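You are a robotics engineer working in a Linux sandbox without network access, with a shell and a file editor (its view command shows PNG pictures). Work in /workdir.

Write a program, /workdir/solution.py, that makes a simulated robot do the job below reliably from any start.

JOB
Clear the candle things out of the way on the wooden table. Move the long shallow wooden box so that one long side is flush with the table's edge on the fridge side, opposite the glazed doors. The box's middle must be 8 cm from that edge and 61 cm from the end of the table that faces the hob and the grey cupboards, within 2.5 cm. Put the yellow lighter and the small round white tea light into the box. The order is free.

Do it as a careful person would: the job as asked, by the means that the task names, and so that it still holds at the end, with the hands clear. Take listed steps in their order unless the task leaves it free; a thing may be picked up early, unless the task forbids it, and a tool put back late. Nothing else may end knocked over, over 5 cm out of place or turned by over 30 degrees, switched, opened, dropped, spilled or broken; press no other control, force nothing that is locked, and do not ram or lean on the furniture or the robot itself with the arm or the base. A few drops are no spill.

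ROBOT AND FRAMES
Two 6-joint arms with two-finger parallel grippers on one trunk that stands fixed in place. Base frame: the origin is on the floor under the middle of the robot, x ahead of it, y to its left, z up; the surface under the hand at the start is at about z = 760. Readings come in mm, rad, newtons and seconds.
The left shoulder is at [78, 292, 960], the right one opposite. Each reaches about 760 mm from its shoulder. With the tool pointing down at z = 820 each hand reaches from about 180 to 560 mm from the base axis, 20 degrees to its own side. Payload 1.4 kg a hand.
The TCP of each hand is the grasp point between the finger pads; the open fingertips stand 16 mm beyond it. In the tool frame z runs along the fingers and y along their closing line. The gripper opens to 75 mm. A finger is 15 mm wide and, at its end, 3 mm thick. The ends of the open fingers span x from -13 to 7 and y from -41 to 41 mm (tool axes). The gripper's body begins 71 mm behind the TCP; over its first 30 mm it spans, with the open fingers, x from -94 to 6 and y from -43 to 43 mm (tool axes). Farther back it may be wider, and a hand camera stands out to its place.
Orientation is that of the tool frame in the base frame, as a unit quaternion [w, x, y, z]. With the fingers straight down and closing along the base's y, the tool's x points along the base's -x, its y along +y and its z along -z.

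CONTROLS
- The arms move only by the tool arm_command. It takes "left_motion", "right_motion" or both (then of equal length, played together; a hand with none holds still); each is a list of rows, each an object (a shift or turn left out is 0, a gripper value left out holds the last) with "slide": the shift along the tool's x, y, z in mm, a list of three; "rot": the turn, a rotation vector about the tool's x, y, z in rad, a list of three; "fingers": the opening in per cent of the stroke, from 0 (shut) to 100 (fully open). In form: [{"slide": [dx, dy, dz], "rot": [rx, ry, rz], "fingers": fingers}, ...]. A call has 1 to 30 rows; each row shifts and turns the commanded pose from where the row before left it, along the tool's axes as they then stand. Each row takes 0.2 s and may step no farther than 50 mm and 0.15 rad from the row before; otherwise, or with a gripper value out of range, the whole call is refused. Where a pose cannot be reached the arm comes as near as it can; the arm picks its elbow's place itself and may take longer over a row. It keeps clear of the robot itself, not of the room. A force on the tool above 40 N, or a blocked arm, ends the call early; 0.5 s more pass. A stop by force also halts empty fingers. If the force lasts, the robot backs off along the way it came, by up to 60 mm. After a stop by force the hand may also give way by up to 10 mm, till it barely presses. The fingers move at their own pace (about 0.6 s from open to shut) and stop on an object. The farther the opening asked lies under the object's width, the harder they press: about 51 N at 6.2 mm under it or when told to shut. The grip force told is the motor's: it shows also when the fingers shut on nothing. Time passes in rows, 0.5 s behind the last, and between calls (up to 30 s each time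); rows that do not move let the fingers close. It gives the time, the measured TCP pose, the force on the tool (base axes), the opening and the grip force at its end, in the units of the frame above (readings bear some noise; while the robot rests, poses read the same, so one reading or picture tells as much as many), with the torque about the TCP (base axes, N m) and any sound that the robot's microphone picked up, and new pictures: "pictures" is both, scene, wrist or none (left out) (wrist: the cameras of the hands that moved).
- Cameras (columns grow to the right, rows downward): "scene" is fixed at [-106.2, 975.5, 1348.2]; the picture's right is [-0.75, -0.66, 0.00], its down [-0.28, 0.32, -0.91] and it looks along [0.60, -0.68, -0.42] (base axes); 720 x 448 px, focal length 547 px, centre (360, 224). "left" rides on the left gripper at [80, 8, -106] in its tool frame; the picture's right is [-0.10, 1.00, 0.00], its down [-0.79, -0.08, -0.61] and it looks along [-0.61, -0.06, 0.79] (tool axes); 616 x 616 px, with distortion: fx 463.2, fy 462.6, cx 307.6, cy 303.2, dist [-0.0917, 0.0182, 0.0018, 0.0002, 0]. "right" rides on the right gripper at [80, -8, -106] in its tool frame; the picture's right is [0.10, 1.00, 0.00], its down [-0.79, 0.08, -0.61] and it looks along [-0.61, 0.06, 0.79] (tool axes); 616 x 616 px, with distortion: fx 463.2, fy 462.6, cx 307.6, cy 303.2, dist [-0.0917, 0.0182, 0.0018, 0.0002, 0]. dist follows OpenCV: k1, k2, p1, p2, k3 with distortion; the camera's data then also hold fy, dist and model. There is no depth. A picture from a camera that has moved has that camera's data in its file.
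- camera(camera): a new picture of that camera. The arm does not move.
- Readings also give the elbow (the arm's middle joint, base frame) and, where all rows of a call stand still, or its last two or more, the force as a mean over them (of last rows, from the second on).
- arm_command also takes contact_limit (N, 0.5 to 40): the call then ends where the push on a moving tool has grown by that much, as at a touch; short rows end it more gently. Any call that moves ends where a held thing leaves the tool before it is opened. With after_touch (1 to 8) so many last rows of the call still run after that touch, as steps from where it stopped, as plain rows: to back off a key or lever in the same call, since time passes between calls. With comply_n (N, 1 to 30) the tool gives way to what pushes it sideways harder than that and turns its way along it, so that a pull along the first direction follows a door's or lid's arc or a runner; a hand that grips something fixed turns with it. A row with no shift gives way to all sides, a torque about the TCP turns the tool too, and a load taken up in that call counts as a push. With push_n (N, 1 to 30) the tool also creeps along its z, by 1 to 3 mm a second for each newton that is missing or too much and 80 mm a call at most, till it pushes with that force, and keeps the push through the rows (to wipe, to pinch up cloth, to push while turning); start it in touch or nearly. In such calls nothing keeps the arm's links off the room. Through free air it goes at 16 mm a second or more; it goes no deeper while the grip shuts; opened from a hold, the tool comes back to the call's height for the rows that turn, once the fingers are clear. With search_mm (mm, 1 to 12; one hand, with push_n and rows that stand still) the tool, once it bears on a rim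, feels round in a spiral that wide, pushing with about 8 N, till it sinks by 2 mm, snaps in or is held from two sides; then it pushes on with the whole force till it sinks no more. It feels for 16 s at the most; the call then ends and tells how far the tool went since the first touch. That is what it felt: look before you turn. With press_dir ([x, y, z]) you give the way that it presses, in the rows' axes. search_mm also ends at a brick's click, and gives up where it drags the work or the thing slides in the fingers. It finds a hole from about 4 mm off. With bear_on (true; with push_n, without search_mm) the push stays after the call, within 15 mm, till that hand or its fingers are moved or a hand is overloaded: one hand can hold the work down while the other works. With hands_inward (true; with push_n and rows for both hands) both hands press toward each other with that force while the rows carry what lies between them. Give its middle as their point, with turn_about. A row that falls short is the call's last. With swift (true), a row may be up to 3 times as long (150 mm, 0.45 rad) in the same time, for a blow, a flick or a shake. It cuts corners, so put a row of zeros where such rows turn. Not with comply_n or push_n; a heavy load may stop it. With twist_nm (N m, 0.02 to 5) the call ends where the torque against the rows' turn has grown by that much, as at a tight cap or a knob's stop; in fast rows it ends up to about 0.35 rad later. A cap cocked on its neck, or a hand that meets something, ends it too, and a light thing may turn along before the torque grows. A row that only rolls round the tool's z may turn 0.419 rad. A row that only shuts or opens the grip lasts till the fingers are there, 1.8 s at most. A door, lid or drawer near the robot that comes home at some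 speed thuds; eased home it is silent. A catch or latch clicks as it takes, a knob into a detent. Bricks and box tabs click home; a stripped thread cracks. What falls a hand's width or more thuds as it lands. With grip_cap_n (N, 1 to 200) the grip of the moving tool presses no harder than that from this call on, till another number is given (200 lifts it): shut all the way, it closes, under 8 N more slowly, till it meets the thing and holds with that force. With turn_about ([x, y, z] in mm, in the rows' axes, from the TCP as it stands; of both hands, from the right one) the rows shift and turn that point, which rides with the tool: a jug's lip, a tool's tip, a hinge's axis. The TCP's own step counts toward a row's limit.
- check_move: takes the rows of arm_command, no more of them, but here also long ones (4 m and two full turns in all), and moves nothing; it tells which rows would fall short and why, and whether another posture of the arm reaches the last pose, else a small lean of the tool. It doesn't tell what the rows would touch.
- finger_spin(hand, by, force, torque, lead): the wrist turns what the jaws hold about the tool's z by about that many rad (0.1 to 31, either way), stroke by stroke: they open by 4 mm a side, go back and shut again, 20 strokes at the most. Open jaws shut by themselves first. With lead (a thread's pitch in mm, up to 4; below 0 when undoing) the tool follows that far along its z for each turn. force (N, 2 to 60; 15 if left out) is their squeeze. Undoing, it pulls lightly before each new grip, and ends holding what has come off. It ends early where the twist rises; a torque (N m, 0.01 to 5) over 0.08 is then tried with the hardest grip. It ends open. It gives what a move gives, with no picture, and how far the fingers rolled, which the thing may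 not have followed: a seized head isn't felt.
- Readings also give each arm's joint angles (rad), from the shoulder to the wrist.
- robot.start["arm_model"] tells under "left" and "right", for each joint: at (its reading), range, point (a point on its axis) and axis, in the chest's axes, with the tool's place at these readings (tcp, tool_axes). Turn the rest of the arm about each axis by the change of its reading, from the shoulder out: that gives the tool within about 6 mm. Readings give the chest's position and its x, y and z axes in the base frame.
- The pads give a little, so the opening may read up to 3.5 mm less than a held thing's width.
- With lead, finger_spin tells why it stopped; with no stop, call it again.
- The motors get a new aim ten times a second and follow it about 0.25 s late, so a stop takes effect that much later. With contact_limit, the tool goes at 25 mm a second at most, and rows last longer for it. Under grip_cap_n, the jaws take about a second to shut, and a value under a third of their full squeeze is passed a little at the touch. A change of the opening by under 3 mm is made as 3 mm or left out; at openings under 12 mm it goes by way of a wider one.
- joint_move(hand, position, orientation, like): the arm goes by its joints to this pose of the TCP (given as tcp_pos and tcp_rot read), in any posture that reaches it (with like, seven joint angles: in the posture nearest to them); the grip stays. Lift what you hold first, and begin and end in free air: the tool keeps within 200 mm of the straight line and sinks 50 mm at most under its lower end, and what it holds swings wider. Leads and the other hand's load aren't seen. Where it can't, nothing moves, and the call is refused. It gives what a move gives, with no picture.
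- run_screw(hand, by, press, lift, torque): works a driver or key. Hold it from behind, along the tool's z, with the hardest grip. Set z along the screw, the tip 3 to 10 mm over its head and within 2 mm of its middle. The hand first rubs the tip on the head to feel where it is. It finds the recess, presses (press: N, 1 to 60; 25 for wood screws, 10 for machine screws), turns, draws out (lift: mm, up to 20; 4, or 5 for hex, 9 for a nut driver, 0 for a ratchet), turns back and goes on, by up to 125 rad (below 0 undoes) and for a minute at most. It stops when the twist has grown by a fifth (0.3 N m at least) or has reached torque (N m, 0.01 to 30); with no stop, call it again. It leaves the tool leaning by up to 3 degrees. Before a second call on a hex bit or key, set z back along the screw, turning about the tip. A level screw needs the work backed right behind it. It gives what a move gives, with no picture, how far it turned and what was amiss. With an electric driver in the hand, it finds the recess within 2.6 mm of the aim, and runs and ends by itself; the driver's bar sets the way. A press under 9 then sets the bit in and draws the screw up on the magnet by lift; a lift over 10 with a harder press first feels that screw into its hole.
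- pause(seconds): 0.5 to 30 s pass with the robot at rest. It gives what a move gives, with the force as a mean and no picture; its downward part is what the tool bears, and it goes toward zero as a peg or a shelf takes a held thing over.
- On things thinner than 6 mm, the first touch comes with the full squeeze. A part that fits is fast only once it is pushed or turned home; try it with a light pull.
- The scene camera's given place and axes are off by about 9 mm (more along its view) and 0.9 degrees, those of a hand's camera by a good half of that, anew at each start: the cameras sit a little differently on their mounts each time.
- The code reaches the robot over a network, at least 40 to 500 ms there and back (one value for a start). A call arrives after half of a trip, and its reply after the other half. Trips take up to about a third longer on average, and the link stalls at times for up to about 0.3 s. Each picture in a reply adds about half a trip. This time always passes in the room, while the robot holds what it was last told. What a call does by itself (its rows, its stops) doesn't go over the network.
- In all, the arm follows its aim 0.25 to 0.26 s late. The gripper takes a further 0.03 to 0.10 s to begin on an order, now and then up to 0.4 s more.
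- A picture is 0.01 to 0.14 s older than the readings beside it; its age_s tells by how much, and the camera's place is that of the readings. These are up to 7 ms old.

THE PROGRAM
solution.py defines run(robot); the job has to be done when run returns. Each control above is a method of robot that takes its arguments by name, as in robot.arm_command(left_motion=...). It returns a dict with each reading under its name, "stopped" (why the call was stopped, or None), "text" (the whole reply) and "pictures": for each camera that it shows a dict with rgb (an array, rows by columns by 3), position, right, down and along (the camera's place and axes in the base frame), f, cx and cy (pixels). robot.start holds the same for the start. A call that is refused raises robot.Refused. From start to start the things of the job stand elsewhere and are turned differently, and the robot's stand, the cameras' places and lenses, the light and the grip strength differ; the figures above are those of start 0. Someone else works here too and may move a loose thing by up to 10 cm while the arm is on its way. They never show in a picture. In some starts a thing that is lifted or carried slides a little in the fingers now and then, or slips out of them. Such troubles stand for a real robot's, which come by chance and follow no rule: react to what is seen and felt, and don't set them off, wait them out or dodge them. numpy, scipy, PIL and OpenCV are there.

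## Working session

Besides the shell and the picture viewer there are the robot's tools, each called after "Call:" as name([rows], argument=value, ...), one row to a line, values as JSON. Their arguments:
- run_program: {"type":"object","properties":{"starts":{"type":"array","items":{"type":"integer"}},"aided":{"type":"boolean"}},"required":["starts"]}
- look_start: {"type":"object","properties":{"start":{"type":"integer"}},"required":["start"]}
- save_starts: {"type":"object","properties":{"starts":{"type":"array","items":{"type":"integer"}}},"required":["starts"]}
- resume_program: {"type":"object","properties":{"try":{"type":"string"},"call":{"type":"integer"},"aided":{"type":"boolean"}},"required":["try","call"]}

Start 0 reads:
time_s: 0.0
left_tcp_pos: [279.6, 181.2, 1034.1]
left_tcp_rot: [0.001, 0.0, 1.0, -0.004]
left_wrist_force: [-0.3, 0.5, 0.1]
left_torque: [0.0, 0.02, -0.04]
left_finger_gap: 74.9
left_finger_force: 0.0
left_joint angles: [0.419, 0.079, 0.0, 1.527, 1.531, 1.564, 0.419]
left_elbow: [97.0, 283.0, 1223.1]
right_tcp_pos: [317.9, -100.5, 981.5]
right_tcp_rot: [0.002, -0.002, 1.0, 0.001]
right_wrist_force: [0.1, -0.3, -0.8]
right_torque: [0.0, 0.03, 0.01]
right_finger_gap: 74.9
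right_finger_force: 0.1
right_joint angles: [0.585, 0.344, 0.0, 1.414, 1.381, 1.571, 0.581]
right_elbow: [151.1, -240.2, 1209.1]
chest position: [0.2, 0.1, 960.0]
chest axes: [[1.0, 0.0, 0.0], [0.0, 1.0, 0.0], [0.0, 0.0, 1.0]]
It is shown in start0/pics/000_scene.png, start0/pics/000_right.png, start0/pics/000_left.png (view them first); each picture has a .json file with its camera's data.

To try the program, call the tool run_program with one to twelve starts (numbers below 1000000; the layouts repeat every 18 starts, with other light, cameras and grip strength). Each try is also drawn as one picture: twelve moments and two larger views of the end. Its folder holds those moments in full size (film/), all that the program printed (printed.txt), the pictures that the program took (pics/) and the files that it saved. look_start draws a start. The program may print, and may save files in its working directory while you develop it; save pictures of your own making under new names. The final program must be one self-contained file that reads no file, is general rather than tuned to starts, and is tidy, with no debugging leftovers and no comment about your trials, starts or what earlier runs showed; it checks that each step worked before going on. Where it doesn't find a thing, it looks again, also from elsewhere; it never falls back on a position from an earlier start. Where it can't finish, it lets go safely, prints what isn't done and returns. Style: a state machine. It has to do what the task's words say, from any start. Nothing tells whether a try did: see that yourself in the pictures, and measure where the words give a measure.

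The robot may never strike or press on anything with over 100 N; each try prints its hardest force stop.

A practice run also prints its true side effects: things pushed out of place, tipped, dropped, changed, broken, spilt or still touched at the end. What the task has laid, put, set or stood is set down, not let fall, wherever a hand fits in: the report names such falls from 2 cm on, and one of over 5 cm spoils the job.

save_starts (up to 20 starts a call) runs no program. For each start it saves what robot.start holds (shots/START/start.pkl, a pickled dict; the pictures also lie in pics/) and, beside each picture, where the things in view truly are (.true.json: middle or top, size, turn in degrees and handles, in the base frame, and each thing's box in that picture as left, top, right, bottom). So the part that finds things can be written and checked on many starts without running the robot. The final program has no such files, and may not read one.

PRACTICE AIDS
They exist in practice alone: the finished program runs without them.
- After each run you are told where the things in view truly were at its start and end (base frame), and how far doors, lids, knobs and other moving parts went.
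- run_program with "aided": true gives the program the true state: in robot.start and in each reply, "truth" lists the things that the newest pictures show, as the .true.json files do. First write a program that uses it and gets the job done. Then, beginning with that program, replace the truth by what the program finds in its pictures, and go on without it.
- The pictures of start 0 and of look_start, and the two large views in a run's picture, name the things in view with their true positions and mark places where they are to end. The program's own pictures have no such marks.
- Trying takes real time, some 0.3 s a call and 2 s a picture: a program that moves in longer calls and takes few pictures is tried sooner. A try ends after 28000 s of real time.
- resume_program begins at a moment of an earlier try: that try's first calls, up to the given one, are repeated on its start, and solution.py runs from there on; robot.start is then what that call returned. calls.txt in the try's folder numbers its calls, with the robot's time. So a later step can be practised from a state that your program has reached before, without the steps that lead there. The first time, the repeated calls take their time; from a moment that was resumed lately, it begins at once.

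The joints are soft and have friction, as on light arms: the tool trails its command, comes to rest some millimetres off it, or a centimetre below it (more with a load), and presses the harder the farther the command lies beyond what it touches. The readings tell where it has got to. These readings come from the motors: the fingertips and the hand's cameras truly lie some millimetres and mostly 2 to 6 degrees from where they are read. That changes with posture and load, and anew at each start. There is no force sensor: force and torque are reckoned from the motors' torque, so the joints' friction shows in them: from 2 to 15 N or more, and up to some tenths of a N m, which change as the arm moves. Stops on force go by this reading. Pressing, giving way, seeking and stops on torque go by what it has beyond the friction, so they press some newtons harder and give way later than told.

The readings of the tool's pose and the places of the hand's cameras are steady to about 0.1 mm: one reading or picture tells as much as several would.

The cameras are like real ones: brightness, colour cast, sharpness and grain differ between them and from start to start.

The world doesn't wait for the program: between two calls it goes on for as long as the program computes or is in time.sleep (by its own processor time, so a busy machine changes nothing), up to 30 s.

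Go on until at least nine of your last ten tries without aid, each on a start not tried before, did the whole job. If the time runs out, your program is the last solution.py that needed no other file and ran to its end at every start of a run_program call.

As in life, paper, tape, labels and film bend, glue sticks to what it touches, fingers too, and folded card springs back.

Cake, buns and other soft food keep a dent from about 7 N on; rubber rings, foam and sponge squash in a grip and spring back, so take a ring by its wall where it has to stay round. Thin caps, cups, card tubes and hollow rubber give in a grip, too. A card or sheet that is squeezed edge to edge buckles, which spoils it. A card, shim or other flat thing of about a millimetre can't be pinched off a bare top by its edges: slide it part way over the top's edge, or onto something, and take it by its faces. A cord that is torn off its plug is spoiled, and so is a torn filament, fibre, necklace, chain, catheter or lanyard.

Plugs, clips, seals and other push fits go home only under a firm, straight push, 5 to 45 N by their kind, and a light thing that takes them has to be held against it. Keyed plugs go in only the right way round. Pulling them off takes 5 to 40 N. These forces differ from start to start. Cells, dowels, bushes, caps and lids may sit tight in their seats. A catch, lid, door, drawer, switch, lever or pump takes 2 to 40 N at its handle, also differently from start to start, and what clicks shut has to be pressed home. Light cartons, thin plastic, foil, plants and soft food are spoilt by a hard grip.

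```bash
cd /workdir; ls -laR . | head -50; for f in start0/pics/*.json; do echo $f; cat $f; echo; done; nproc; free -g; python3 -V; pip list 2>/dev/null | head -50
```

```text
.:
total 16
drwxr-xr-x  4 agent agent 4096 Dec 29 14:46 .
drwxr-xr-x 22 root  root  4096 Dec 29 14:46 ..
drwxr-xr-x  2 agent agent 4096 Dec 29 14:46 pics
drwxr-xr-x  3 agent agent 4096 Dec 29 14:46 start0

./pics:
total 8
drwxr-xr-x 2 agent agent 4096 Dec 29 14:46 .
drwxr-xr-x 4 agent agent 4096 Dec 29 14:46 ..

./start0:
total 12
drwxr-xr-x 3 agent agent 4096 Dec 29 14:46 .
drwxr-xr-x 4 agent agent 4096 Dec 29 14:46 ..
drwxr-xr-x 2 agent agent 4096 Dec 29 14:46 pics

./start0/pics:
total 1448
drwxr-xr-x 2 agent agent   4096 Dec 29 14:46 .
drwxr-xr-x 3 agent agent   4096 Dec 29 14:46 ..
-rw-r--r-- 1 agent agent    275 Jan  1  1970 000_left.json
-rw-r--r-- 1 agent agent 480572 Jan  1  1970 000_left.png
-rw-r--r-- 1 agent agent    275 Jan  1  1970 000_right.json
-rw-r--r-- 1 agent agent 512669 Jan  1  1970 000_right.png
-rw-r--r-- 1 agent agent    196 Jan  1  1970 000_scene.json
-rw-r--r-- 1 agent agent 461302 Jan  1  1970 000_scene.png
start0/pics/000_left.json
{"position": [199.0, 189.5, 1140.1], "right": [0.0972, 0.9952, -0.0096], "down": [0.7861, -0.0709, 0.614], "along": [0.6104, -0.0673, -0.7893], "f": 463.2, "cx": 307.6, "cy": 303.2, "fy": 462.6, "dist": [-0.0917, 0.0182, 0.0018, 0.0002, 0], "model": "radial", "age_s": 0.045}
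start0/pics/000_right.json
{"position": [237.9, -108.9, 1088.2], "right": [-0.1006, 0.9949, -0.0003], "down": [0.7851, 0.0796, 0.6141], "along": [0.611, 0.0615, -0.7892], "f": 463.2, "cx": 307.6, "cy": 303.2, "fy": 462.6, "dist": [-0.0917, 0.0182, 0.0018, 0.0002, 0], "model": "radial", "age_s": 0.026}
start0/pics/000_scene.json
{"position": [-106.2, 975.5, 1348.2], "right": [-0.7524, -0.6587, 0.0], "down": [-0.2764, 0.3157, -0.9077], "along": [0.5979, -0.683, -0.4195], "f": 546.7, "cx": 360.0, "cy": 224.0, "age_s": 0.05}
2
               total        used        free      shared  buff/cache   available
Mem:               3           0           3           0           0           3
Swap:              0           0           0
Python 3.13.15
```

View /workdir/start0/pics/000_scene.png

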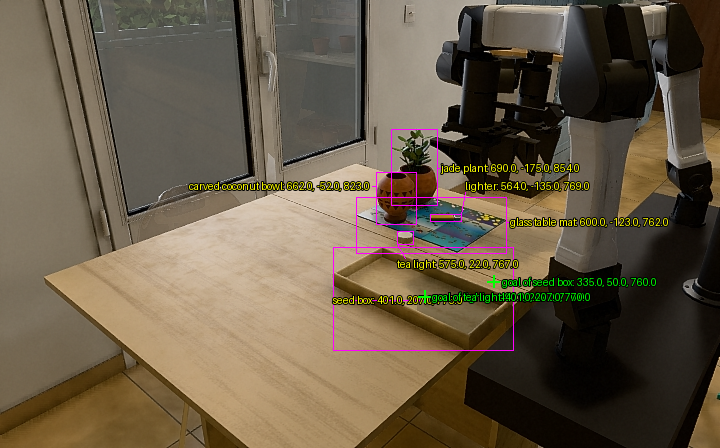

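View /workdir/start0/pics/000_right.png

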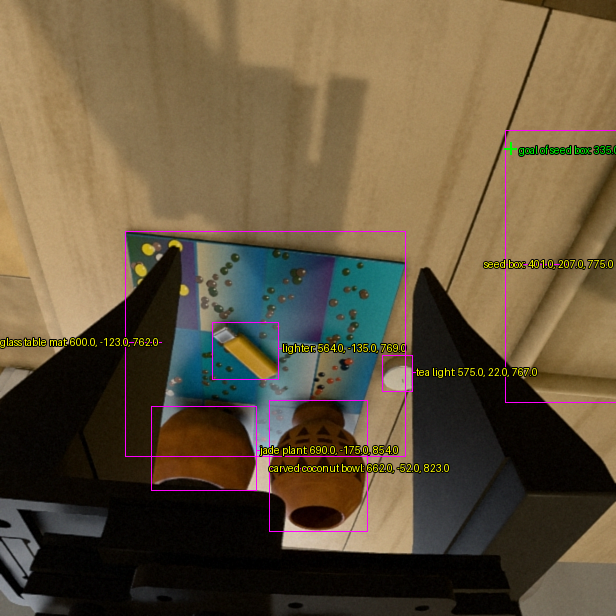

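View /workdir/start0/pics/000_left.png

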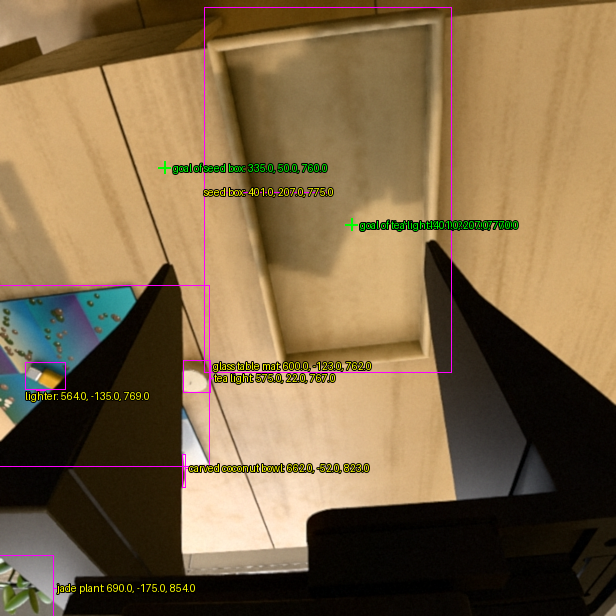

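Call:
save_starts(starts=[0,1,2,3,4,5,6,7,8,9,10,11,12,13,14,15,16,17])

```text
shots/0: start.pkl, pics/000_scene.true.json, pics/000_right.true.json, pics/000_left.true.json
shots/1: start.pkl, pics/000_scene.true.json, pics/000_right.true.json, pics/000_left.true.json
shots/2: start.pkl, pics/000_scene.true.json, pics/000_right.true.json, pics/000_left.true.json
shots/3: start.pkl, pics/000_scene.true.json, pics/000_right.true.json, pics/000_left.true.json
shots/4: start.pkl, pics/000_scene.true.json, pics/000_right.true.json, pics/000_left.true.json
shots/5: start.pkl, pics/000_scene.true.json, pics/000_right.true.json, pics/000_left.true.json
shots/6: start.pkl, pics/000_scene.true.json, pics/000_right.true.json, pics/000_left.true.json
shots/7: start.pkl, pics/000_scene.true.json, pics/000_right.true.json, pics/000_left.true.json
shots/8: start.pkl, pics/000_scene.true.json, pics/000_right.true.json, pics/000_left.true.json
shots/9: start.pkl, pics/000_scene.true.json, pics/000_right.true.json, pics/000_left.true.json
shots/10: start.pkl, pics/000_scene.true.json, pics/000_right.true.json, pics/000_left.true.json
shots/11: start.pkl, pics/000_scene.true.json, pics/000_right.true.json, pics/000_left.true.json
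shots/12: start.pkl, pics/000_scene.true.json, pics/000_right.true.json, pics/000_left.true.json
shots/13: start.pkl, pics/000_scene.true.json, pics/000_right.true.json, pics/000_left.true.json
shots/14: start.pkl, pics/000_scene.true.json, pics/000_right.true.json, pics/000_left.true.json
shots/15: start.pkl, pics/000_scene.true.json, pics/000_right.true.json, pics/000_left.true.json
shots/16: start.pkl, pics/000_scene.true.json, pics/000_right.true.json, pics/000_left.true.json
shots/17: start.pkl, pics/000_scene.true.json, pics/000_right.true.json, pics/000_left.true.json
```

```bash
cd /workdir; ls -R shots/0; cat shots/0/pics/000_scene.true.json; echo; python3 -c "
import pickle,numpy as np
d=pickle.load(open('shots/0/start.pkl','rb'))
def show(d,ind=0):
    for k,v in d.items():
        if isinstance(v,dict): print(' '*ind+k+':'); show(v,ind+2)
        elif isinstance(v,np.ndarray): print(' '*ind+k,v.shape,v.dtype)
        else: print(' '*ind+k,repr(v))
show(d)
import cv2,scipy,PIL; print(cv2.__version__,scipy.__version__,np.__version__)
"; python3 -c "import matplotlib" ; python3 -c "import torch"; python3 -c "import sklearn"; which gcc
```

```text
shots/0:
pics
start.pkl

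shots/0/pics:
000_left.json
000_left.png
000_left.true.json
000_right.json
000_right.png
000_right.true.json
000_scene.json
000_scene.png
000_scene.true.json
{"time_s": 0.0, "things": [{"name": "seed box", "centre": [401.0, 207.0, 775.0], "size": [320.0, 160.0, 30.0], "yaw": 0.0, "tilt": 0, "foot_top_z": [760.0, 790.0], "box": [333, 247, 513, 350]}, {"name": "drop-leaf table", "top": [650.0, 330.0, 760.0], "size": [720.0, 600.0], "yaw": 0.0}, {"name": "lighter", "centre": [564.0, -135.0, 769.0], "size": [78.0, 22.0, 11.0], "yaw": 42.0, "tilt": 0, "foot_top_z": [764.0, 775.0], "box": [430, 214, 461, 221]}, {"name": "tea light", "centre": [575.0, 22.0, 767.0], "size": [38.0, 38.0, 14.0], "yaw": -84.0, "tilt": 0, "foot_top_z": [760.0, 774.0], "box": [397, 231, 413, 244]}, {"name": "glass table mat", "centre": [600.0, -123.0, 762.0], "size": [310.0, 235.0, 4.0], "yaw": 0.0, "tilt": 0, "foot_top_z": [760.0, 764.0], "box": [356, 197, 506, 253]}, {"name": "carved coconut bowl", "centre": [662.0, -52.0, 823.0], "size": [100.0, 100.0, 118.0], "yaw": 0.0, "tilt": 0, "foot_top_z": [764.0, 882.0], "box": [376, 172, 416, 224]}, {"name": "jade plant", "centre": [690.0, -175.0, 854.0], "size": [120.0, 120.0, 180.0], "yaw": 0.0, "tilt": 0, "foot_top_z": [764.0, 944.0], "box": [391, 129, 437, 205]}]}
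stopped None
text 'time_s: 0.0\nleft_tcp_pos: [279.6, 181.2, 1034.1]\nleft_tcp_rot: [0.001, 0.0, 1.0, -0.004]\nleft_wrist_force: [-0.3, 0.5, 0.1]\nleft_torque: [0.0, 0.02, -0.04]\nleft_finger_gap: 74.9\nleft_finger_force: 0.0\nleft_joint angles: [0.419, 0.079, 0.0, 1.527, 1.531, 1.564, 0.419]\nleft_elbow: [97.0, 283.0, 1223.1]\nright_tcp_pos: [317.9, -100.5, 981.5]\nright_tcp_rot: [0.002, -0.002, 1.0, 0.001]\nright_wrist_force: [0.1, -0.3, -0.8]\nright_torque: [0.0, 0.03, 0.01]\nright_finger_gap: 74.9\nright_finger_force: 0.1\nright_joint angles: [0.585, 0.344, 0.0, 1.414, 1.381, 1.571, 0.581]\nright_elbow: [151.1, -240.2, 1209.1]\nchest position: [0.2, 0.1, 960.0]\nchest axes: [[1.0, 0.0, 0.0], [0.0, 1.0, 0.0], [0.0, 0.0, 1.0]]'
time_s 0.0
left_tcp_pos [279.6, 181.2, 1034.1]
left_tcp_rot [0.001, 0.0, 1.0, -0.004]
left_wrist_force [-0.3, 0.5, 0.1]
left_torque [0.0, 0.02, -0.04]
left_finger_gap 74.9
left_finger_force 0.0
left_joint angles [0.419, 0.079, 0.0, 1.527, 1.531, 1.564, 0.419]
left_elbow [97.0, 283.0, 1223.1]
right_tcp_pos [317.9, -100.5, 981.5]
right_tcp_rot [0.002, -0.002, 1.0, 0.001]
right_wrist_force [0.1, -0.3, -0.8]
right_torque [0.0, 0.03, 0.01]
right_finger_gap 74.9
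right_finger_force 0.1
right_joint angles [0.585, 0.344, 0.0, 1.414, 1.381, 1.571, 0.581]
right_elbow [151.1, -240.2, 1209.1]
chest position [0.2, 0.1, 960.0]
chest axes [[1.0, 0.0, 0.0], [0.0, 1.0, 0.0], [0.0, 0.0, 1.0]]
pictures:
  scene:
    position (3,) float64
    right (3,) float64
    down (3,) float64
    along (3,) float64
    f 546.7
    cx 360.0
    cy 224.0
    age_s 0.05
    rgb (448, 720, 3) uint8
  right:
    position (3,) float64
    right (3,) float64
    down (3,) float64
    along (3,) float64
    f 463.2
    cx 307.6
    cy 303.2
    fy 462.6
    dist (5,) float64
    model 'radial'
    age_s 0.026
    rgb (616, 616, 3) uint8
  left:
    position (3,) float64
    right (3,) float64
    down (3,) float64
    along (3,) float64
    f 463.2
    cx 307.6
    cy 303.2
    fy 462.6
    dist (5,) float64
    model 'radial'
    age_s 0.045
    rgb (616, 616, 3) uint8
arm_model:
  left:
    at [0.41905, 0.07906, 0.0, 1.52699, 1.52996, 1.56416, 0.4194]
    range [[-2.58309, 3.01942], [-1.53589, 2.05949], [0.0, 0.0], [0.03491, 3.05433], [-1.53589, 1.53589], [0.03491, 3.10669], [-2.05949, 2.05949]]
    point [[60.0, 300.0, -40.9], [78.3, 291.8, 0.0], [78.3, 291.8, 0.0], [97.3, 283.4, 263.2], [322.9, 182.9, 314.5], [359.4, 166.6, 240.7], [323.4, 182.4, 205.2]]
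    axis [[0.0, 0.0, -1.0], [0.4069, 0.9135, 0.0], [0.0, 0.0, 0.0], [0.4069, 0.9135, 0.0], [0.4069, 0.9135, 0.0], [0.9135, -0.4069, 0.0056], [-0.0024, 0.0083, 1.0]]
    slides [False, False, False, False, False, False, False]
    tcp [279.7, 181.3, 74.1]
    tool_axes [[-1.0, -0.0003, -0.0024], [-0.0003, 1.0, -0.0083], [0.0024, -0.0083, -1.0]]
  right:
    at [0.58399, 0.34435, 0.0, 1.41302, 1.38056, 1.57149, 0.58085]
    range [[-2.58309, 3.01942], [-1.53589, 2.05949], [0.0, 0.0], [0.03491, 3.05433], [-1.53589, 1.53589], [0.03491, 3.10669], [-2.05949, 2.05949]]
    point [[60.0, -300.0, -40.9], [76.7, -289.0, 0.0], [76.7, -289.0, 0.0], [151.0, -239.8, 248.5], [361.1, -101.0, 262.0], [394.3, -79.1, 188.2], [361.5, -100.8, 152.7]]
    axis [[0.0, 0.0, 1.0], [-0.5513, 0.8343, 0.0], [0.0, 0.0, 0.0], [-0.5513, 0.8343, 0.0], [-0.5513, 0.8343, 0.0], [-0.8343, -0.5513, -0.0037], [0.0035, 0.0014, -1.0]]
    slides [False, False, False, False, False, False, False]
    tcp [318.0, -100.7, 21.6]
    tool_axes [[-1.0, -0.0031, -0.0035], [-0.0031, 1.0, 0.0014], [0.0035, 0.0014, -1.0]]
4.12.0 1.16.1 2.3.5Traceback (most recent call last):
  File "<string>", line 1, in <module>
    import matplotlib
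ModuleNotFoundError: No module named 'matplotlib'
Traceback (most recent call last):
  File "<string>", line 1, in <module>
    import torch
ModuleNotFoundError: No module named 'torch'
Traceback (most recent call last):
  File "<string>", line 1, in <module>
    import sklearn
ModuleNotFoundError: No module named 'sklearn'
which: no gcc in (/usr/local/sbin:/usr/local/bin:/usr/sbin:/usr/bin:/sbin:/bin)
```

```bash
cd /workdir; python3 -c "
import json,pickle
for s in range(18):
    d=pickle.load(open(f'shots/{s}/start.pkl','rb'))
    print('---',s,d['left_tcp_pos'],d['right_tcp_pos'],d['chest position'],d['pictures']['scene']['position'],d['pictures']['scene']['f'])
    seen={}
    for c in ['scene','left','right']:
        for t in json.load(open(f'shots/{s}/pics/000_{c}.true.json'))['things']:
            seen[t['name']]=t
    for n,t in seen.items():
        print('   ',n,t.get('centre',t.get('top')),t['size'],t['yaw'])
"
cat > mont.py <<'E'
import sys,cv2,numpy as np
def mont(files,out,cols=3,scale=1.0,labels=None):
    ims=[cv2.imread(f) if isinstance(f,str) else f for f in files]
    ims=[cv2.resize(i,None,fx=scale,fy=scale,interpolation=cv2.INTER_AREA if scale<1 else cv2.INTER_CUBIC) for i in ims]
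    h=max(i.shape[0] for i in ims);w=max(i.shape[1] for i in ims)
    rows=(len(ims)+cols-1)//cols
    M=np.zeros((rows*h,cols*w,3),np.uint8)
    for k,i in enumerate(ims):
        y,x=(k//cols)*h,(k%cols)*w
        M[y:y+i.shape[0],x:x+i.shape[1]]=i
        l=labels[k] if labels else (files[k][-28:] if isinstance(files[k],str) else str(k))
        cv2.putText(M,str(l),(x+3,y+14),0,0.45,(0,255,255),1)
    cv2.imwrite(out,M)
if __name__=='__main__':
    mont(sys.argv[4:],sys.argv[1],int(sys.argv[2]),float(sys.argv[3]))
E
python3 mont.py pics/m1.png 3 0.85 $(for s in 0 1 2 3 4 5 6 7 8; do echo shots/$s/pics/000_scene.png; done)
python3 mont.py pics/m2.png 3 0.85 $(for s in 9 10 11 12 13 14 15 16 17; do echo shots/$s/pics/000_scene.png; done)
```

```text
--- 0 [279.6, 181.2, 1034.1] [317.9, -100.5, 981.5] [0.2, 0.1, 960.0] [-106.2  975.5 1348.2] 546.7
    seed box [401.0, 207.0, 775.0] [320.0, 160.0, 30.0] 0.0
    drop-leaf table [650.0, 330.0, 760.0] [720.0, 600.0] 0.0
    lighter [564.0, -135.0, 769.0] [78.0, 22.0, 11.0] 42.0
    tea light [575.0, 22.0, 767.0] [38.0, 38.0, 14.0] -84.0
    glass table mat [600.0, -123.0, 762.0] [310.0, 235.0, 4.0] 0.0
    carved coconut bowl [662.0, -52.0, 823.0] [100.0, 100.0, 118.0] 0.0
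    jade plant [690.0, -175.0, 854.0] [120.0, 120.0, 180.0] 0.0
--- 1 [296.5, 150.0, 1009.2] [261.3, -73.1, 981.4] [0.0, -0.0, 960.0] [1079.2 1098.4 1282.4] 479.9
    seed box [438.0, 183.0, 775.0] [320.0, 160.0, 30.0] 0.0
    drop-leaf table [650.0, 330.0, 760.0] [720.0, 600.0] 0.0
    lighter [564.0, -135.0, 769.0] [78.0, 22.0, 11.0] 42.0
    tea light [566.0, 49.0, 767.0] [38.0, 38.0, 14.0] 177.0
    glass table mat [600.0, -123.0, 762.0] [310.0, 235.0, 4.0] 0.0
    carved coconut bowl [662.0, -52.0, 823.0] [100.0, 100.0, 118.0] 0.0
--- 2 [295.5, 157.6, 981.0] [312.8, -112.0, 982.1] [-0.1, -0.0, 959.9] [ 713.1 -753.8 1349.3] 615.4
    seed box [377.0, 168.0, 775.0] [320.0, 160.0, 30.0] 0.0
    drop-leaf table [650.0, 330.0, 760.0] [720.0, 600.0] 0.0
    lighter [564.0, -135.0, 769.0] [78.0, 22.0, 11.0] 42.0
    tea light [585.0, 59.0, 767.0] [38.0, 38.0, 14.0] -115.0
    glass table mat [600.0, -123.0, 762.0] [310.0, 235.0, 4.0] 0.0
    carved coconut bowl [662.0, -52.0, 823.0] [100.0, 100.0, 118.0] 0.0
    jade plant [690.0, -175.0, 854.0] [120.0, 120.0, 180.0] 0.0
--- 3 [257.7, 465.4, 1028.7] [309.9, -121.0, 981.5] [0.1, 0.1, 960.1] [1011.1 1072.3 1320.5] 465.1
    seed box [433.0, 127.0, 775.0] [320.0, 160.0, 30.0] 0.0
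    drop-leaf table [650.0, 280.0, 760.0] [720.0, 600.0] 0.0
    lighter [564.0, -185.0, 769.0] [78.0, 22.0, 11.0] 42.0
    tea light [502.0, -17.0, 767.0] [38.0, 38.0, 14.0] -174.0
    glass table mat [600.0, -173.0, 762.0] [310.0, 235.0, 4.0] 0.0
    carved coconut bowl [662.0, -102.0, 823.0] [100.0, 100.0, 118.0] 0.0
    jade plant [690.0, -225.0, 854.0] [120.0, 120.0, 180.0] 0.0
--- 4 [331.4, 270.4, 981.2] [270.6, -28.6, 982.6] [-0.0, 0.0, 959.8] [-214.9  959.2 1119.6] 545.9
    seed box [518.0, 260.0, 775.0] [320.0, 160.0, 30.0] 0.0
    drop-leaf table [650.0, 330.0, 760.0] [720.0, 600.0] 0.0
    lighter [564.0, -135.0, 769.0] [78.0, 22.0, 11.0] 42.0
    tea light [608.0, 100.0, 767.0] [38.0, 38.0, 14.0] -126.0
    glass table mat [600.0, -123.0, 762.0] [310.0, 235.0, 4.0] 0.0
    carved coconut bowl [662.0, -52.0, 823.0] [100.0, 100.0, 118.0] 0.0
--- 5 [238.1, 488.4, 979.5] [259.0, -80.0, 981.3] [-0.0, -0.1, 960.0] [1252.7  933.7 1240.7] 467.9
    seed box [485.0, 237.0, 775.0] [320.0, 160.0, 30.0] 0.0
    drop-leaf table [650.0, 280.0, 760.0] [720.0, 600.0] 0.0
    lighter [564.0, -185.0, 769.0] [78.0, 22.0, 11.0] 42.0
    tea light [558.0, 47.0, 767.0] [38.0, 38.0, 14.0] 77.0
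    glass table mat [600.0, -173.0, 762.0] [310.0, 235.0, 4.0] 0.0
    carved coconut bowl [662.0, -102.0, 823.0] [100.0, 100.0, 118.0] 0.0
--- 6 [293.4, 161.2, 979.6] [262.7, -73.4, 981.8] [0.1, -0.1, 959.8] [  73.2 1118.2 1161.1] 615.4
    seed box [364.0, 188.0, 775.0] [320.0, 160.0, 30.0] 0.0
    drop-leaf table [650.0, 280.0, 760.0] [720.0, 600.0] 0.0
    lighter [564.0, -185.0, 769.0] [78.0, 22.0, 11.0] 42.0
    tea light [506.0, -15.0, 767.0] [38.0, 38.0, 14.0] -78.0
    glass table mat [600.0, -173.0, 762.0] [310.0, 235.0, 4.0] 0.0
    carved coconut bowl [662.0, -102.0, 823.0] [100.0, 100.0, 118.0] 0.0
--- 7 [214.0, 512.4, 982.1] [269.0, -39.8, 982.3] [0.1, -0.1, 959.9] [1008.1 1156.2 1215.4] 511.0
    seed box [476.0, 323.0, 775.0] [320.0, 160.0, 30.0] 0.0
    drop-leaf table [650.0, 330.0, 760.0] [720.0, 600.0] 0.0
    lighter [564.0, -135.0, 769.0] [78.0, 22.0, 11.0] 42.0
    tea light [594.0, 97.0, 767.0] [38.0, 38.0, 14.0] -117.0
    glass table mat [600.0, -123.0, 762.0] [310.0, 235.0, 4.0] 0.0
    carved coconut bowl [662.0, -52.0, 823.0] [100.0, 100.0, 118.0] 0.0
--- 8 [332.7, 211.5, 981.4] [254.2, -95.7, 1016.9] [0.1, -0.0, 959.9] [ 330.3 -807.3 1130.9] 615.4
    seed box [443.0, 184.0, 775.0] [320.0, 160.0, 30.0] 0.0
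    drop-leaf table [650.0, 330.0, 760.0] [720.0, 600.0] 0.0
    lighter [564.0, -135.0, 769.0] [78.0, 22.0, 11.0] 42.0
    tea light [505.0, 27.0, 767.0] [38.0, 38.0, 14.0] -15.0
    glass table mat [600.0, -123.0, 762.0] [310.0, 235.0, 4.0] 0.0
--- 9 [325.3, 225.0, 981.1] [265.1, -67.8, 981.7] [0.1, -0.2, 960.1] [1085.1 1075.4 1312.5] 471.2
    seed box [377.0, 175.0, 775.0] [320.0, 160.0, 30.0] 0.0
    drop-leaf table [650.0, 330.0, 760.0] [720.0, 600.0] 0.0
    lighter [564.0, -135.0, 769.0] [78.0, 22.0, 11.0] 42.0
    tea light [608.0, 70.0, 767.0] [38.0, 38.0, 14.0] -165.0
    glass table mat [600.0, -123.0, 762.0] [310.0, 235.0, 4.0] 0.0
    carved coconut bowl [662.0, -52.0, 823.0] [100.0, 100.0, 118.0] 0.0
--- 10 [206.3, 517.0, 1016.8] [267.2, -48.7, 981.6] [0.1, -0.1, 960.0] [ 536.7 -750.1 1330. ] 615.4
    seed box [507.0, 326.0, 775.0] [320.0, 160.0, 30.0] 0.0
    drop-leaf table [650.0, 380.0, 760.0] [720.0, 600.0] 0.0
    lighter [564.0, -85.0, 769.0] [78.0, 22.0, 11.0] 42.0
    tea light [534.0, 86.0, 767.0] [38.0, 38.0, 14.0] 143.0
    glass table mat [600.0, -73.0, 762.0] [310.0, 235.0, 4.0] 0.0
    carved coconut bowl [662.0, -2.0, 823.0] [100.0, 100.0, 118.0] 0.0
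    jade plant [690.0, -125.0, 854.0] [120.0, 120.0, 180.0] 0.0
--- 11 [246.8, 480.4, 980.2] [307.4, -128.3, 981.0] [-0.0, -0.2, 959.9] [ 483.2 -792.  1264. ] 615.4
    seed box [479.0, 143.0, 775.0] [320.0, 160.0, 30.0] 0.0
    drop-leaf table [650.0, 330.0, 760.0] [720.0, 600.0] 0.0
    lighter [564.0, -135.0, 769.0] [78.0, 22.0, 11.0] 42.0
    tea light [577.0, 30.0, 767.0] [38.0, 38.0, 14.0] 104.0
    glass table mat [600.0, -123.0, 762.0] [310.0, 235.0, 4.0] 0.0
    carved coconut bowl [662.0, -52.0, 823.0] [100.0, 100.0, 118.0] 0.0
    jade plant [690.0, -175.0, 854.0] [120.0, 120.0, 180.0] 0.0
--- 12 [304.3, 251.0, 981.4] [269.7, -36.6, 982.0] [-0.2, -0.1, 960.0] [ 238.9 1259.8 1216.7] 538.4
    seed box [404.0, 297.0, 775.0] [320.0, 160.0, 30.0] 0.0
    drop-leaf table [650.0, 380.0, 760.0] [720.0, 600.0] 0.0
    lighter [564.0, -85.0, 769.0] [78.0, 22.0, 11.0] 42.0
    tea light [545.0, 84.0, 767.0] [38.0, 38.0, 14.0] -116.0
    glass table mat [600.0, -73.0, 762.0] [310.0, 235.0, 4.0] 0.0
    carved coconut bowl [662.0, -2.0, 823.0] [100.0, 100.0, 118.0] 0.0
    jade plant [690.0, -125.0, 854.0] [120.0, 120.0, 180.0] 0.0
--- 13 [231.6, 494.1, 980.0] [259.4, -80.5, 1012.8] [0.1, -0.1, 960.0] [1280.5 1400.5 1284.7] 615.4
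    seed box [407.0, 212.0, 775.0] [320.0, 160.0, 30.0] 0.0
    drop-leaf table [650.0, 330.0, 760.0] [720.0, 600.0] 0.0
    lighter [564.0, -135.0, 769.0] [78.0, 22.0, 11.0] 42.0
    tea light [629.0, 66.0, 767.0] [38.0, 38.0, 14.0] 125.0
    glass table mat [600.0, -123.0, 762.0] [310.0, 235.0, 4.0] 0.0
    carved coconut bowl [662.0, -52.0, 823.0] [100.0, 100.0, 118.0] 0.0
--- 14 [320.3, 233.3, 981.4] [272.1, -6.2, 982.1] [0.1, 0.3, 959.9] [1064.3 1163.5 1252.2] 489.5
    seed box [391.0, 260.0, 775.0] [320.0, 160.0, 30.0] 0.0
    drop-leaf table [650.0, 380.0, 760.0] [720.0, 600.0] 0.0
    lighter [564.0, -85.0, 769.0] [78.0, 22.0, 11.0] 42.0
    tea light [615.0, 154.0, 767.0] [38.0, 38.0, 14.0] -177.0
    glass table mat [600.0, -73.0, 762.0] [310.0, 235.0, 4.0] 0.0
    carved coconut bowl [662.0, -2.0, 823.0] [100.0, 100.0, 118.0] 0.0
    jade plant [690.0, -125.0, 854.0] [120.0, 120.0, 180.0] 0.0
--- 15 [256.8, 462.6, 1028.7] [260.2, -77.7, 1014.6] [-0.1, 0.1, 960.0] [1168.7 1042.5 1101. ] 532.9
    seed box [523.0, 121.0, 775.0] [320.0, 160.0, 30.0] 0.0
    drop-leaf table [650.0, 280.0, 760.0] [720.0, 600.0] 0.0
    lighter [564.0, -185.0, 769.0] [78.0, 22.0, 11.0] 42.0
    tea light [490.0, -22.0, 767.0] [38.0, 38.0, 14.0] -29.0
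    glass table mat [600.0, -173.0, 762.0] [310.0, 235.0, 4.0] 0.0
    carved coconut bowl [662.0, -102.0, 823.0] [100.0, 100.0, 118.0] 0.0
--- 16 [315.1, 308.5, 981.2] [271.7, -21.2, 982.3] [0.1, -0.1, 960.1] [ 915.4 1205.8 1327.8] 509.7
    seed box [477.0, 289.0, 775.0] [320.0, 160.0, 30.0] 0.0
    drop-leaf table [650.0, 380.0, 760.0] [720.0, 600.0] 0.0
    lighter [564.0, -85.0, 769.0] [78.0, 22.0, 11.0] 42.0
    tea light [573.0, 112.0, 767.0] [38.0, 38.0, 14.0] -115.0
    glass table mat [600.0, -73.0, 762.0] [310.0, 235.0, 4.0] 0.0
    carved coconut bowl [662.0, -2.0, 823.0] [100.0, 100.0, 118.0] 0.0
    jade plant [690.0, -125.0, 854.0] [120.0, 120.0, 180.0] 0.0
--- 17 [217.9, 509.5, 980.2] [264.5, -69.9, 981.7] [0.1, -0.0, 959.9] [ 761.2 1271.5 1277.3] 590.5
    seed box [509.0, 266.0, 775.0] [320.0, 160.0, 30.0] 0.0
    drop-leaf table [650.0, 380.0, 760.0] [720.0, 600.0] 0.0
    lighter [564.0, -85.0, 769.0] [78.0, 22.0, 11.0] 42.0
    tea light [646.0, 93.0, 767.0] [38.0, 38.0, 14.0] -179.0
    glass table mat [600.0, -73.0, 762.0] [310.0, 235.0, 4.0] 0.0
    carved coconut bowl [662.0, -2.0, 823.0] [100.0, 100.0, 118.0] 0.0
    jade plant [690.0, -125.0, 854.0] [120.0, 120.0, 180.0] 0.0
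```

View /workdir/pics/m1.png

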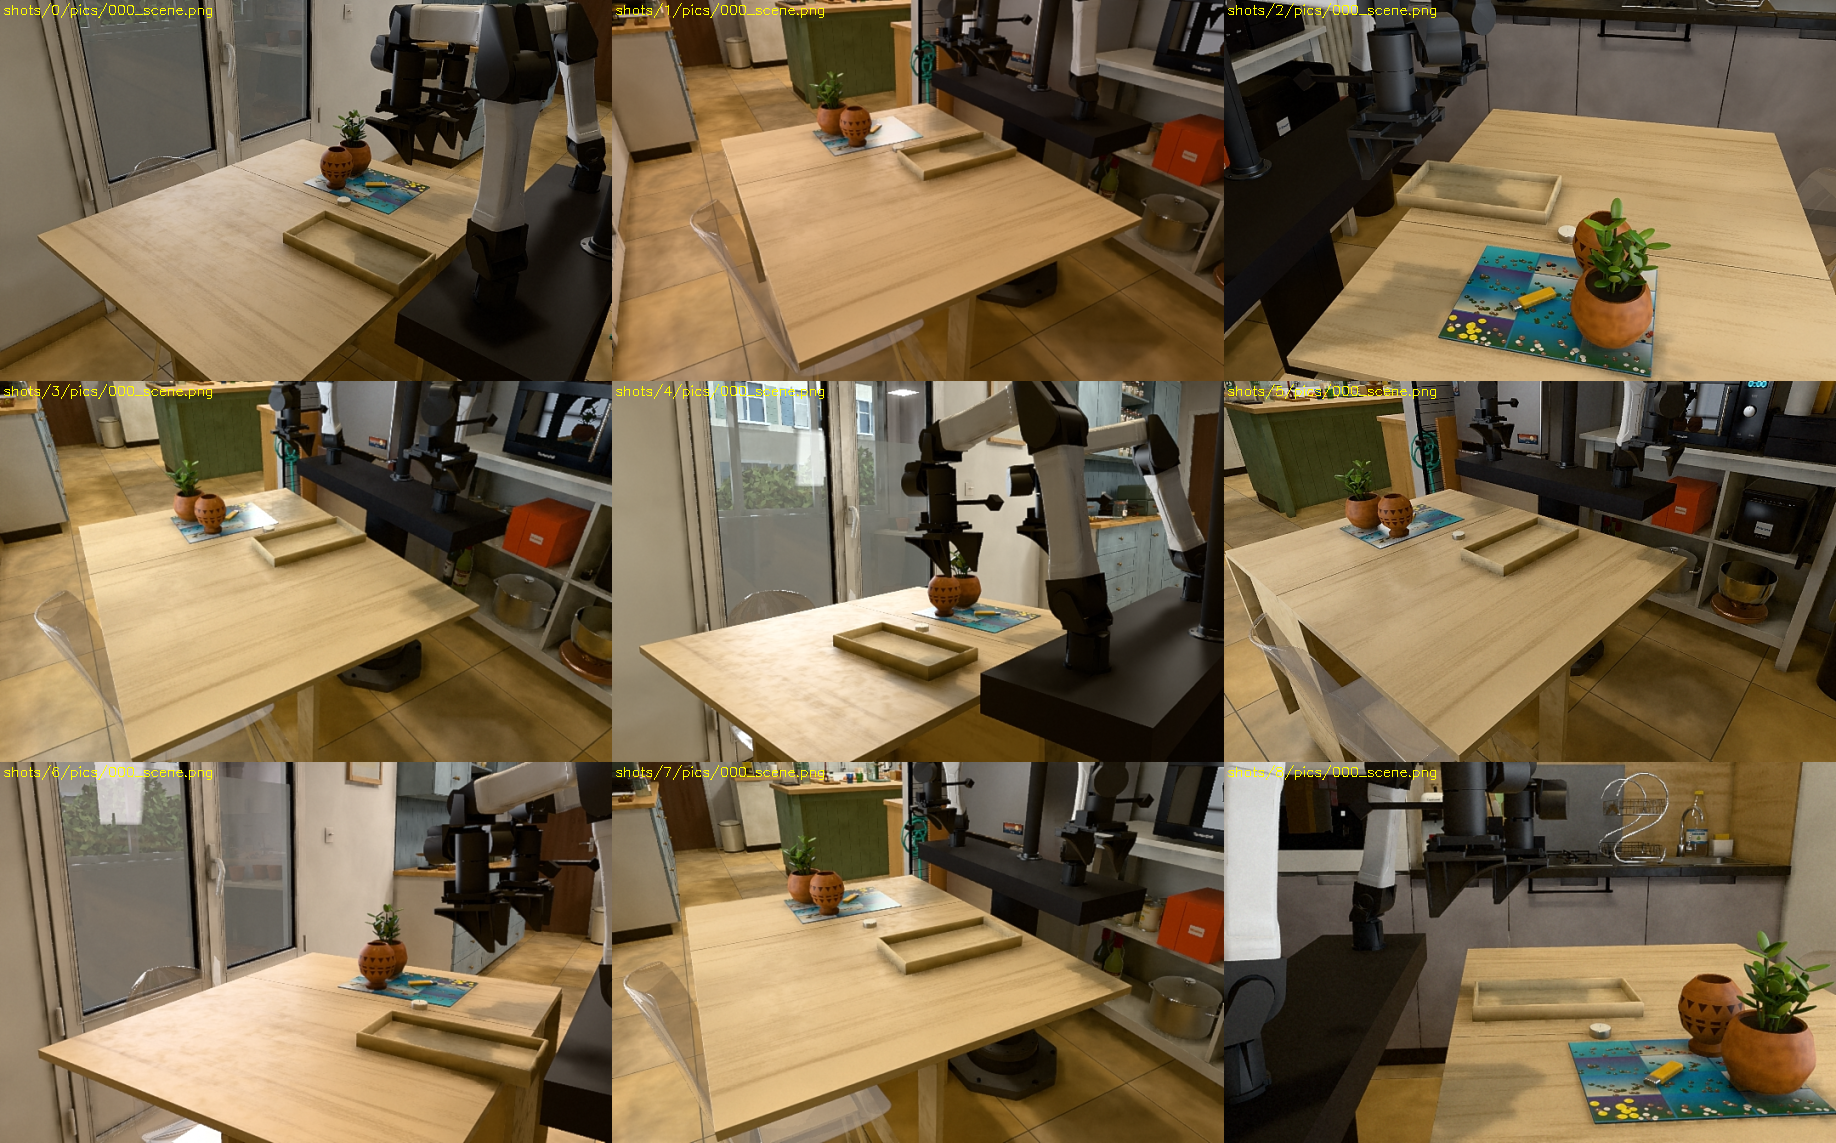

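View /workdir/pics/m2.png

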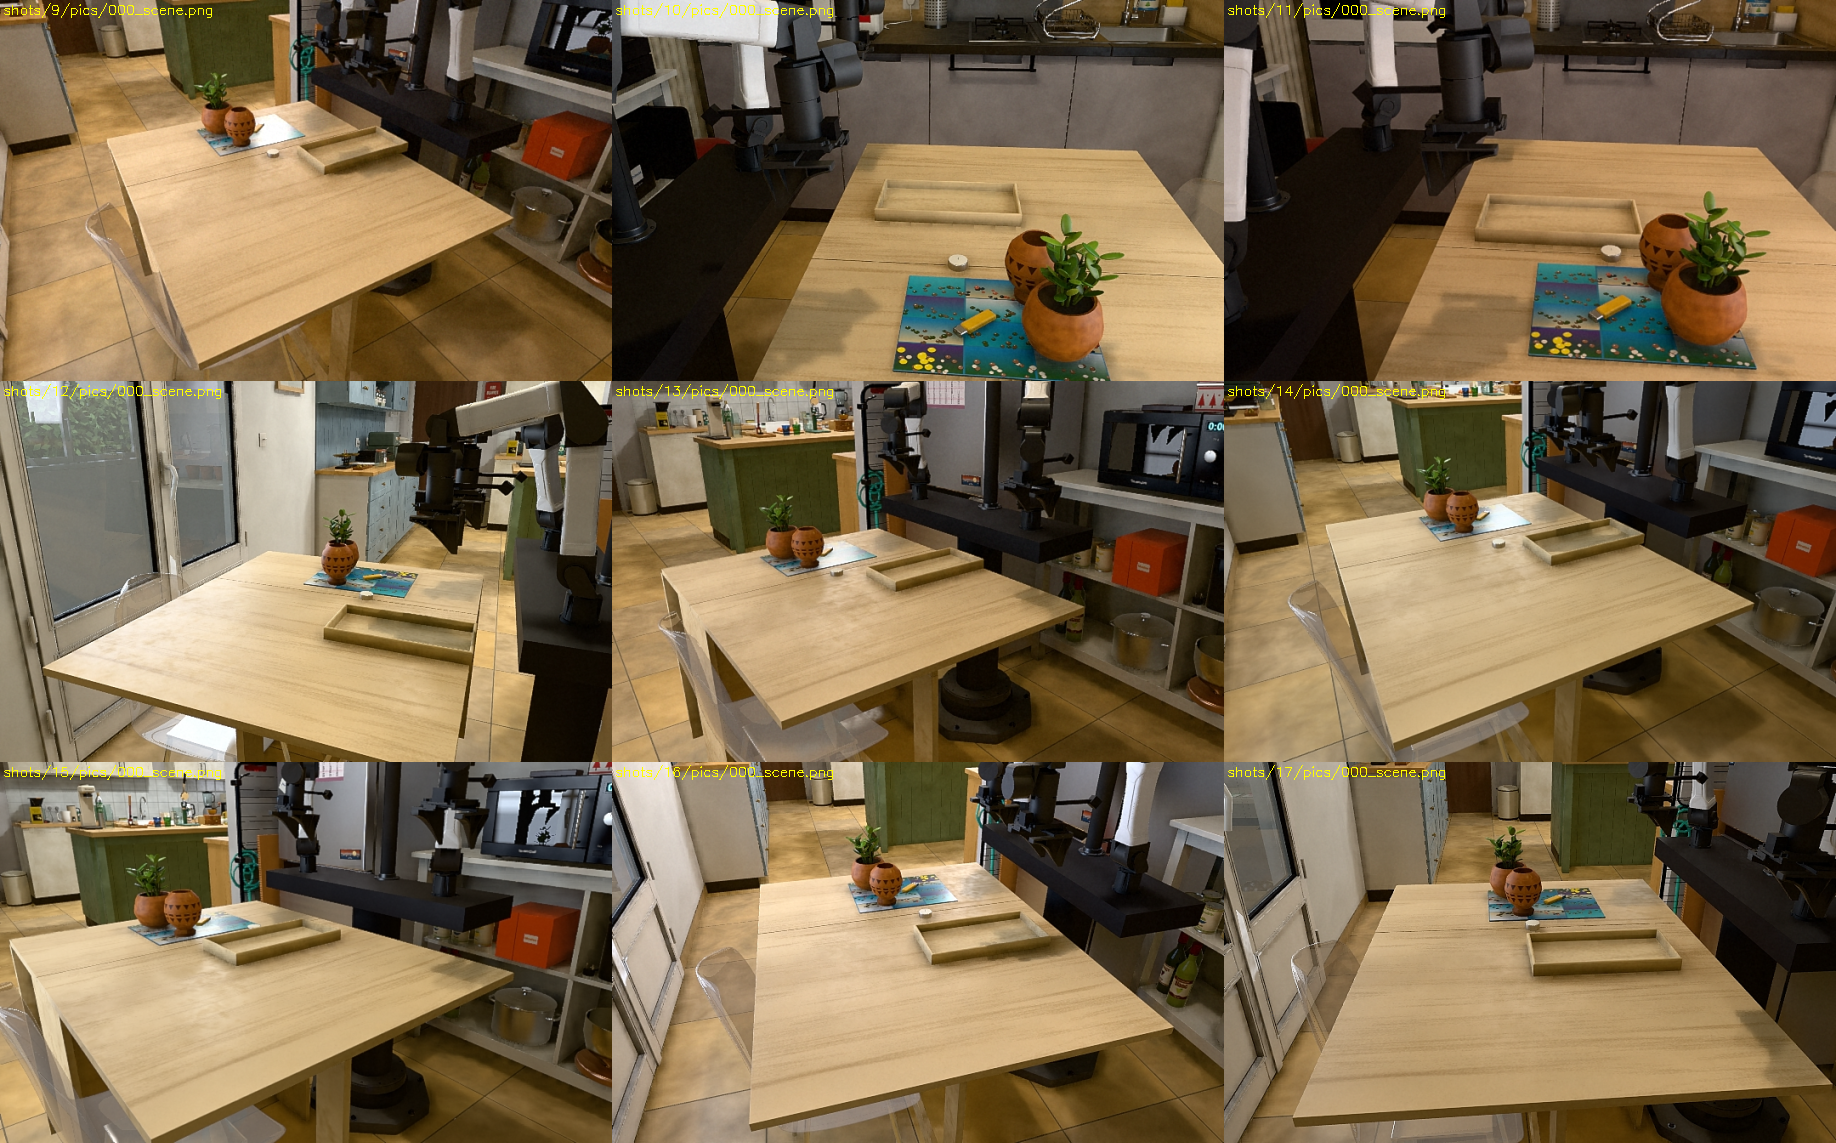

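```bash
cd /workdir; python3 mont.py pics/m1.png 6 0.5 $(for s in 0 1 2 3 4 5 6 7 8 9 10 11 12 13 14 15 16 17; do echo shots/$s/pics/000_left.png; done)
python3 mont.py pics/m2.png 6 0.5 $(for s in 0 1 2 3 4 5 6 7 8 9 10 11 12 13 14 15 16 17; do echo shots/$s/pics/000_right.png; done)
```

```text
(no output)
```

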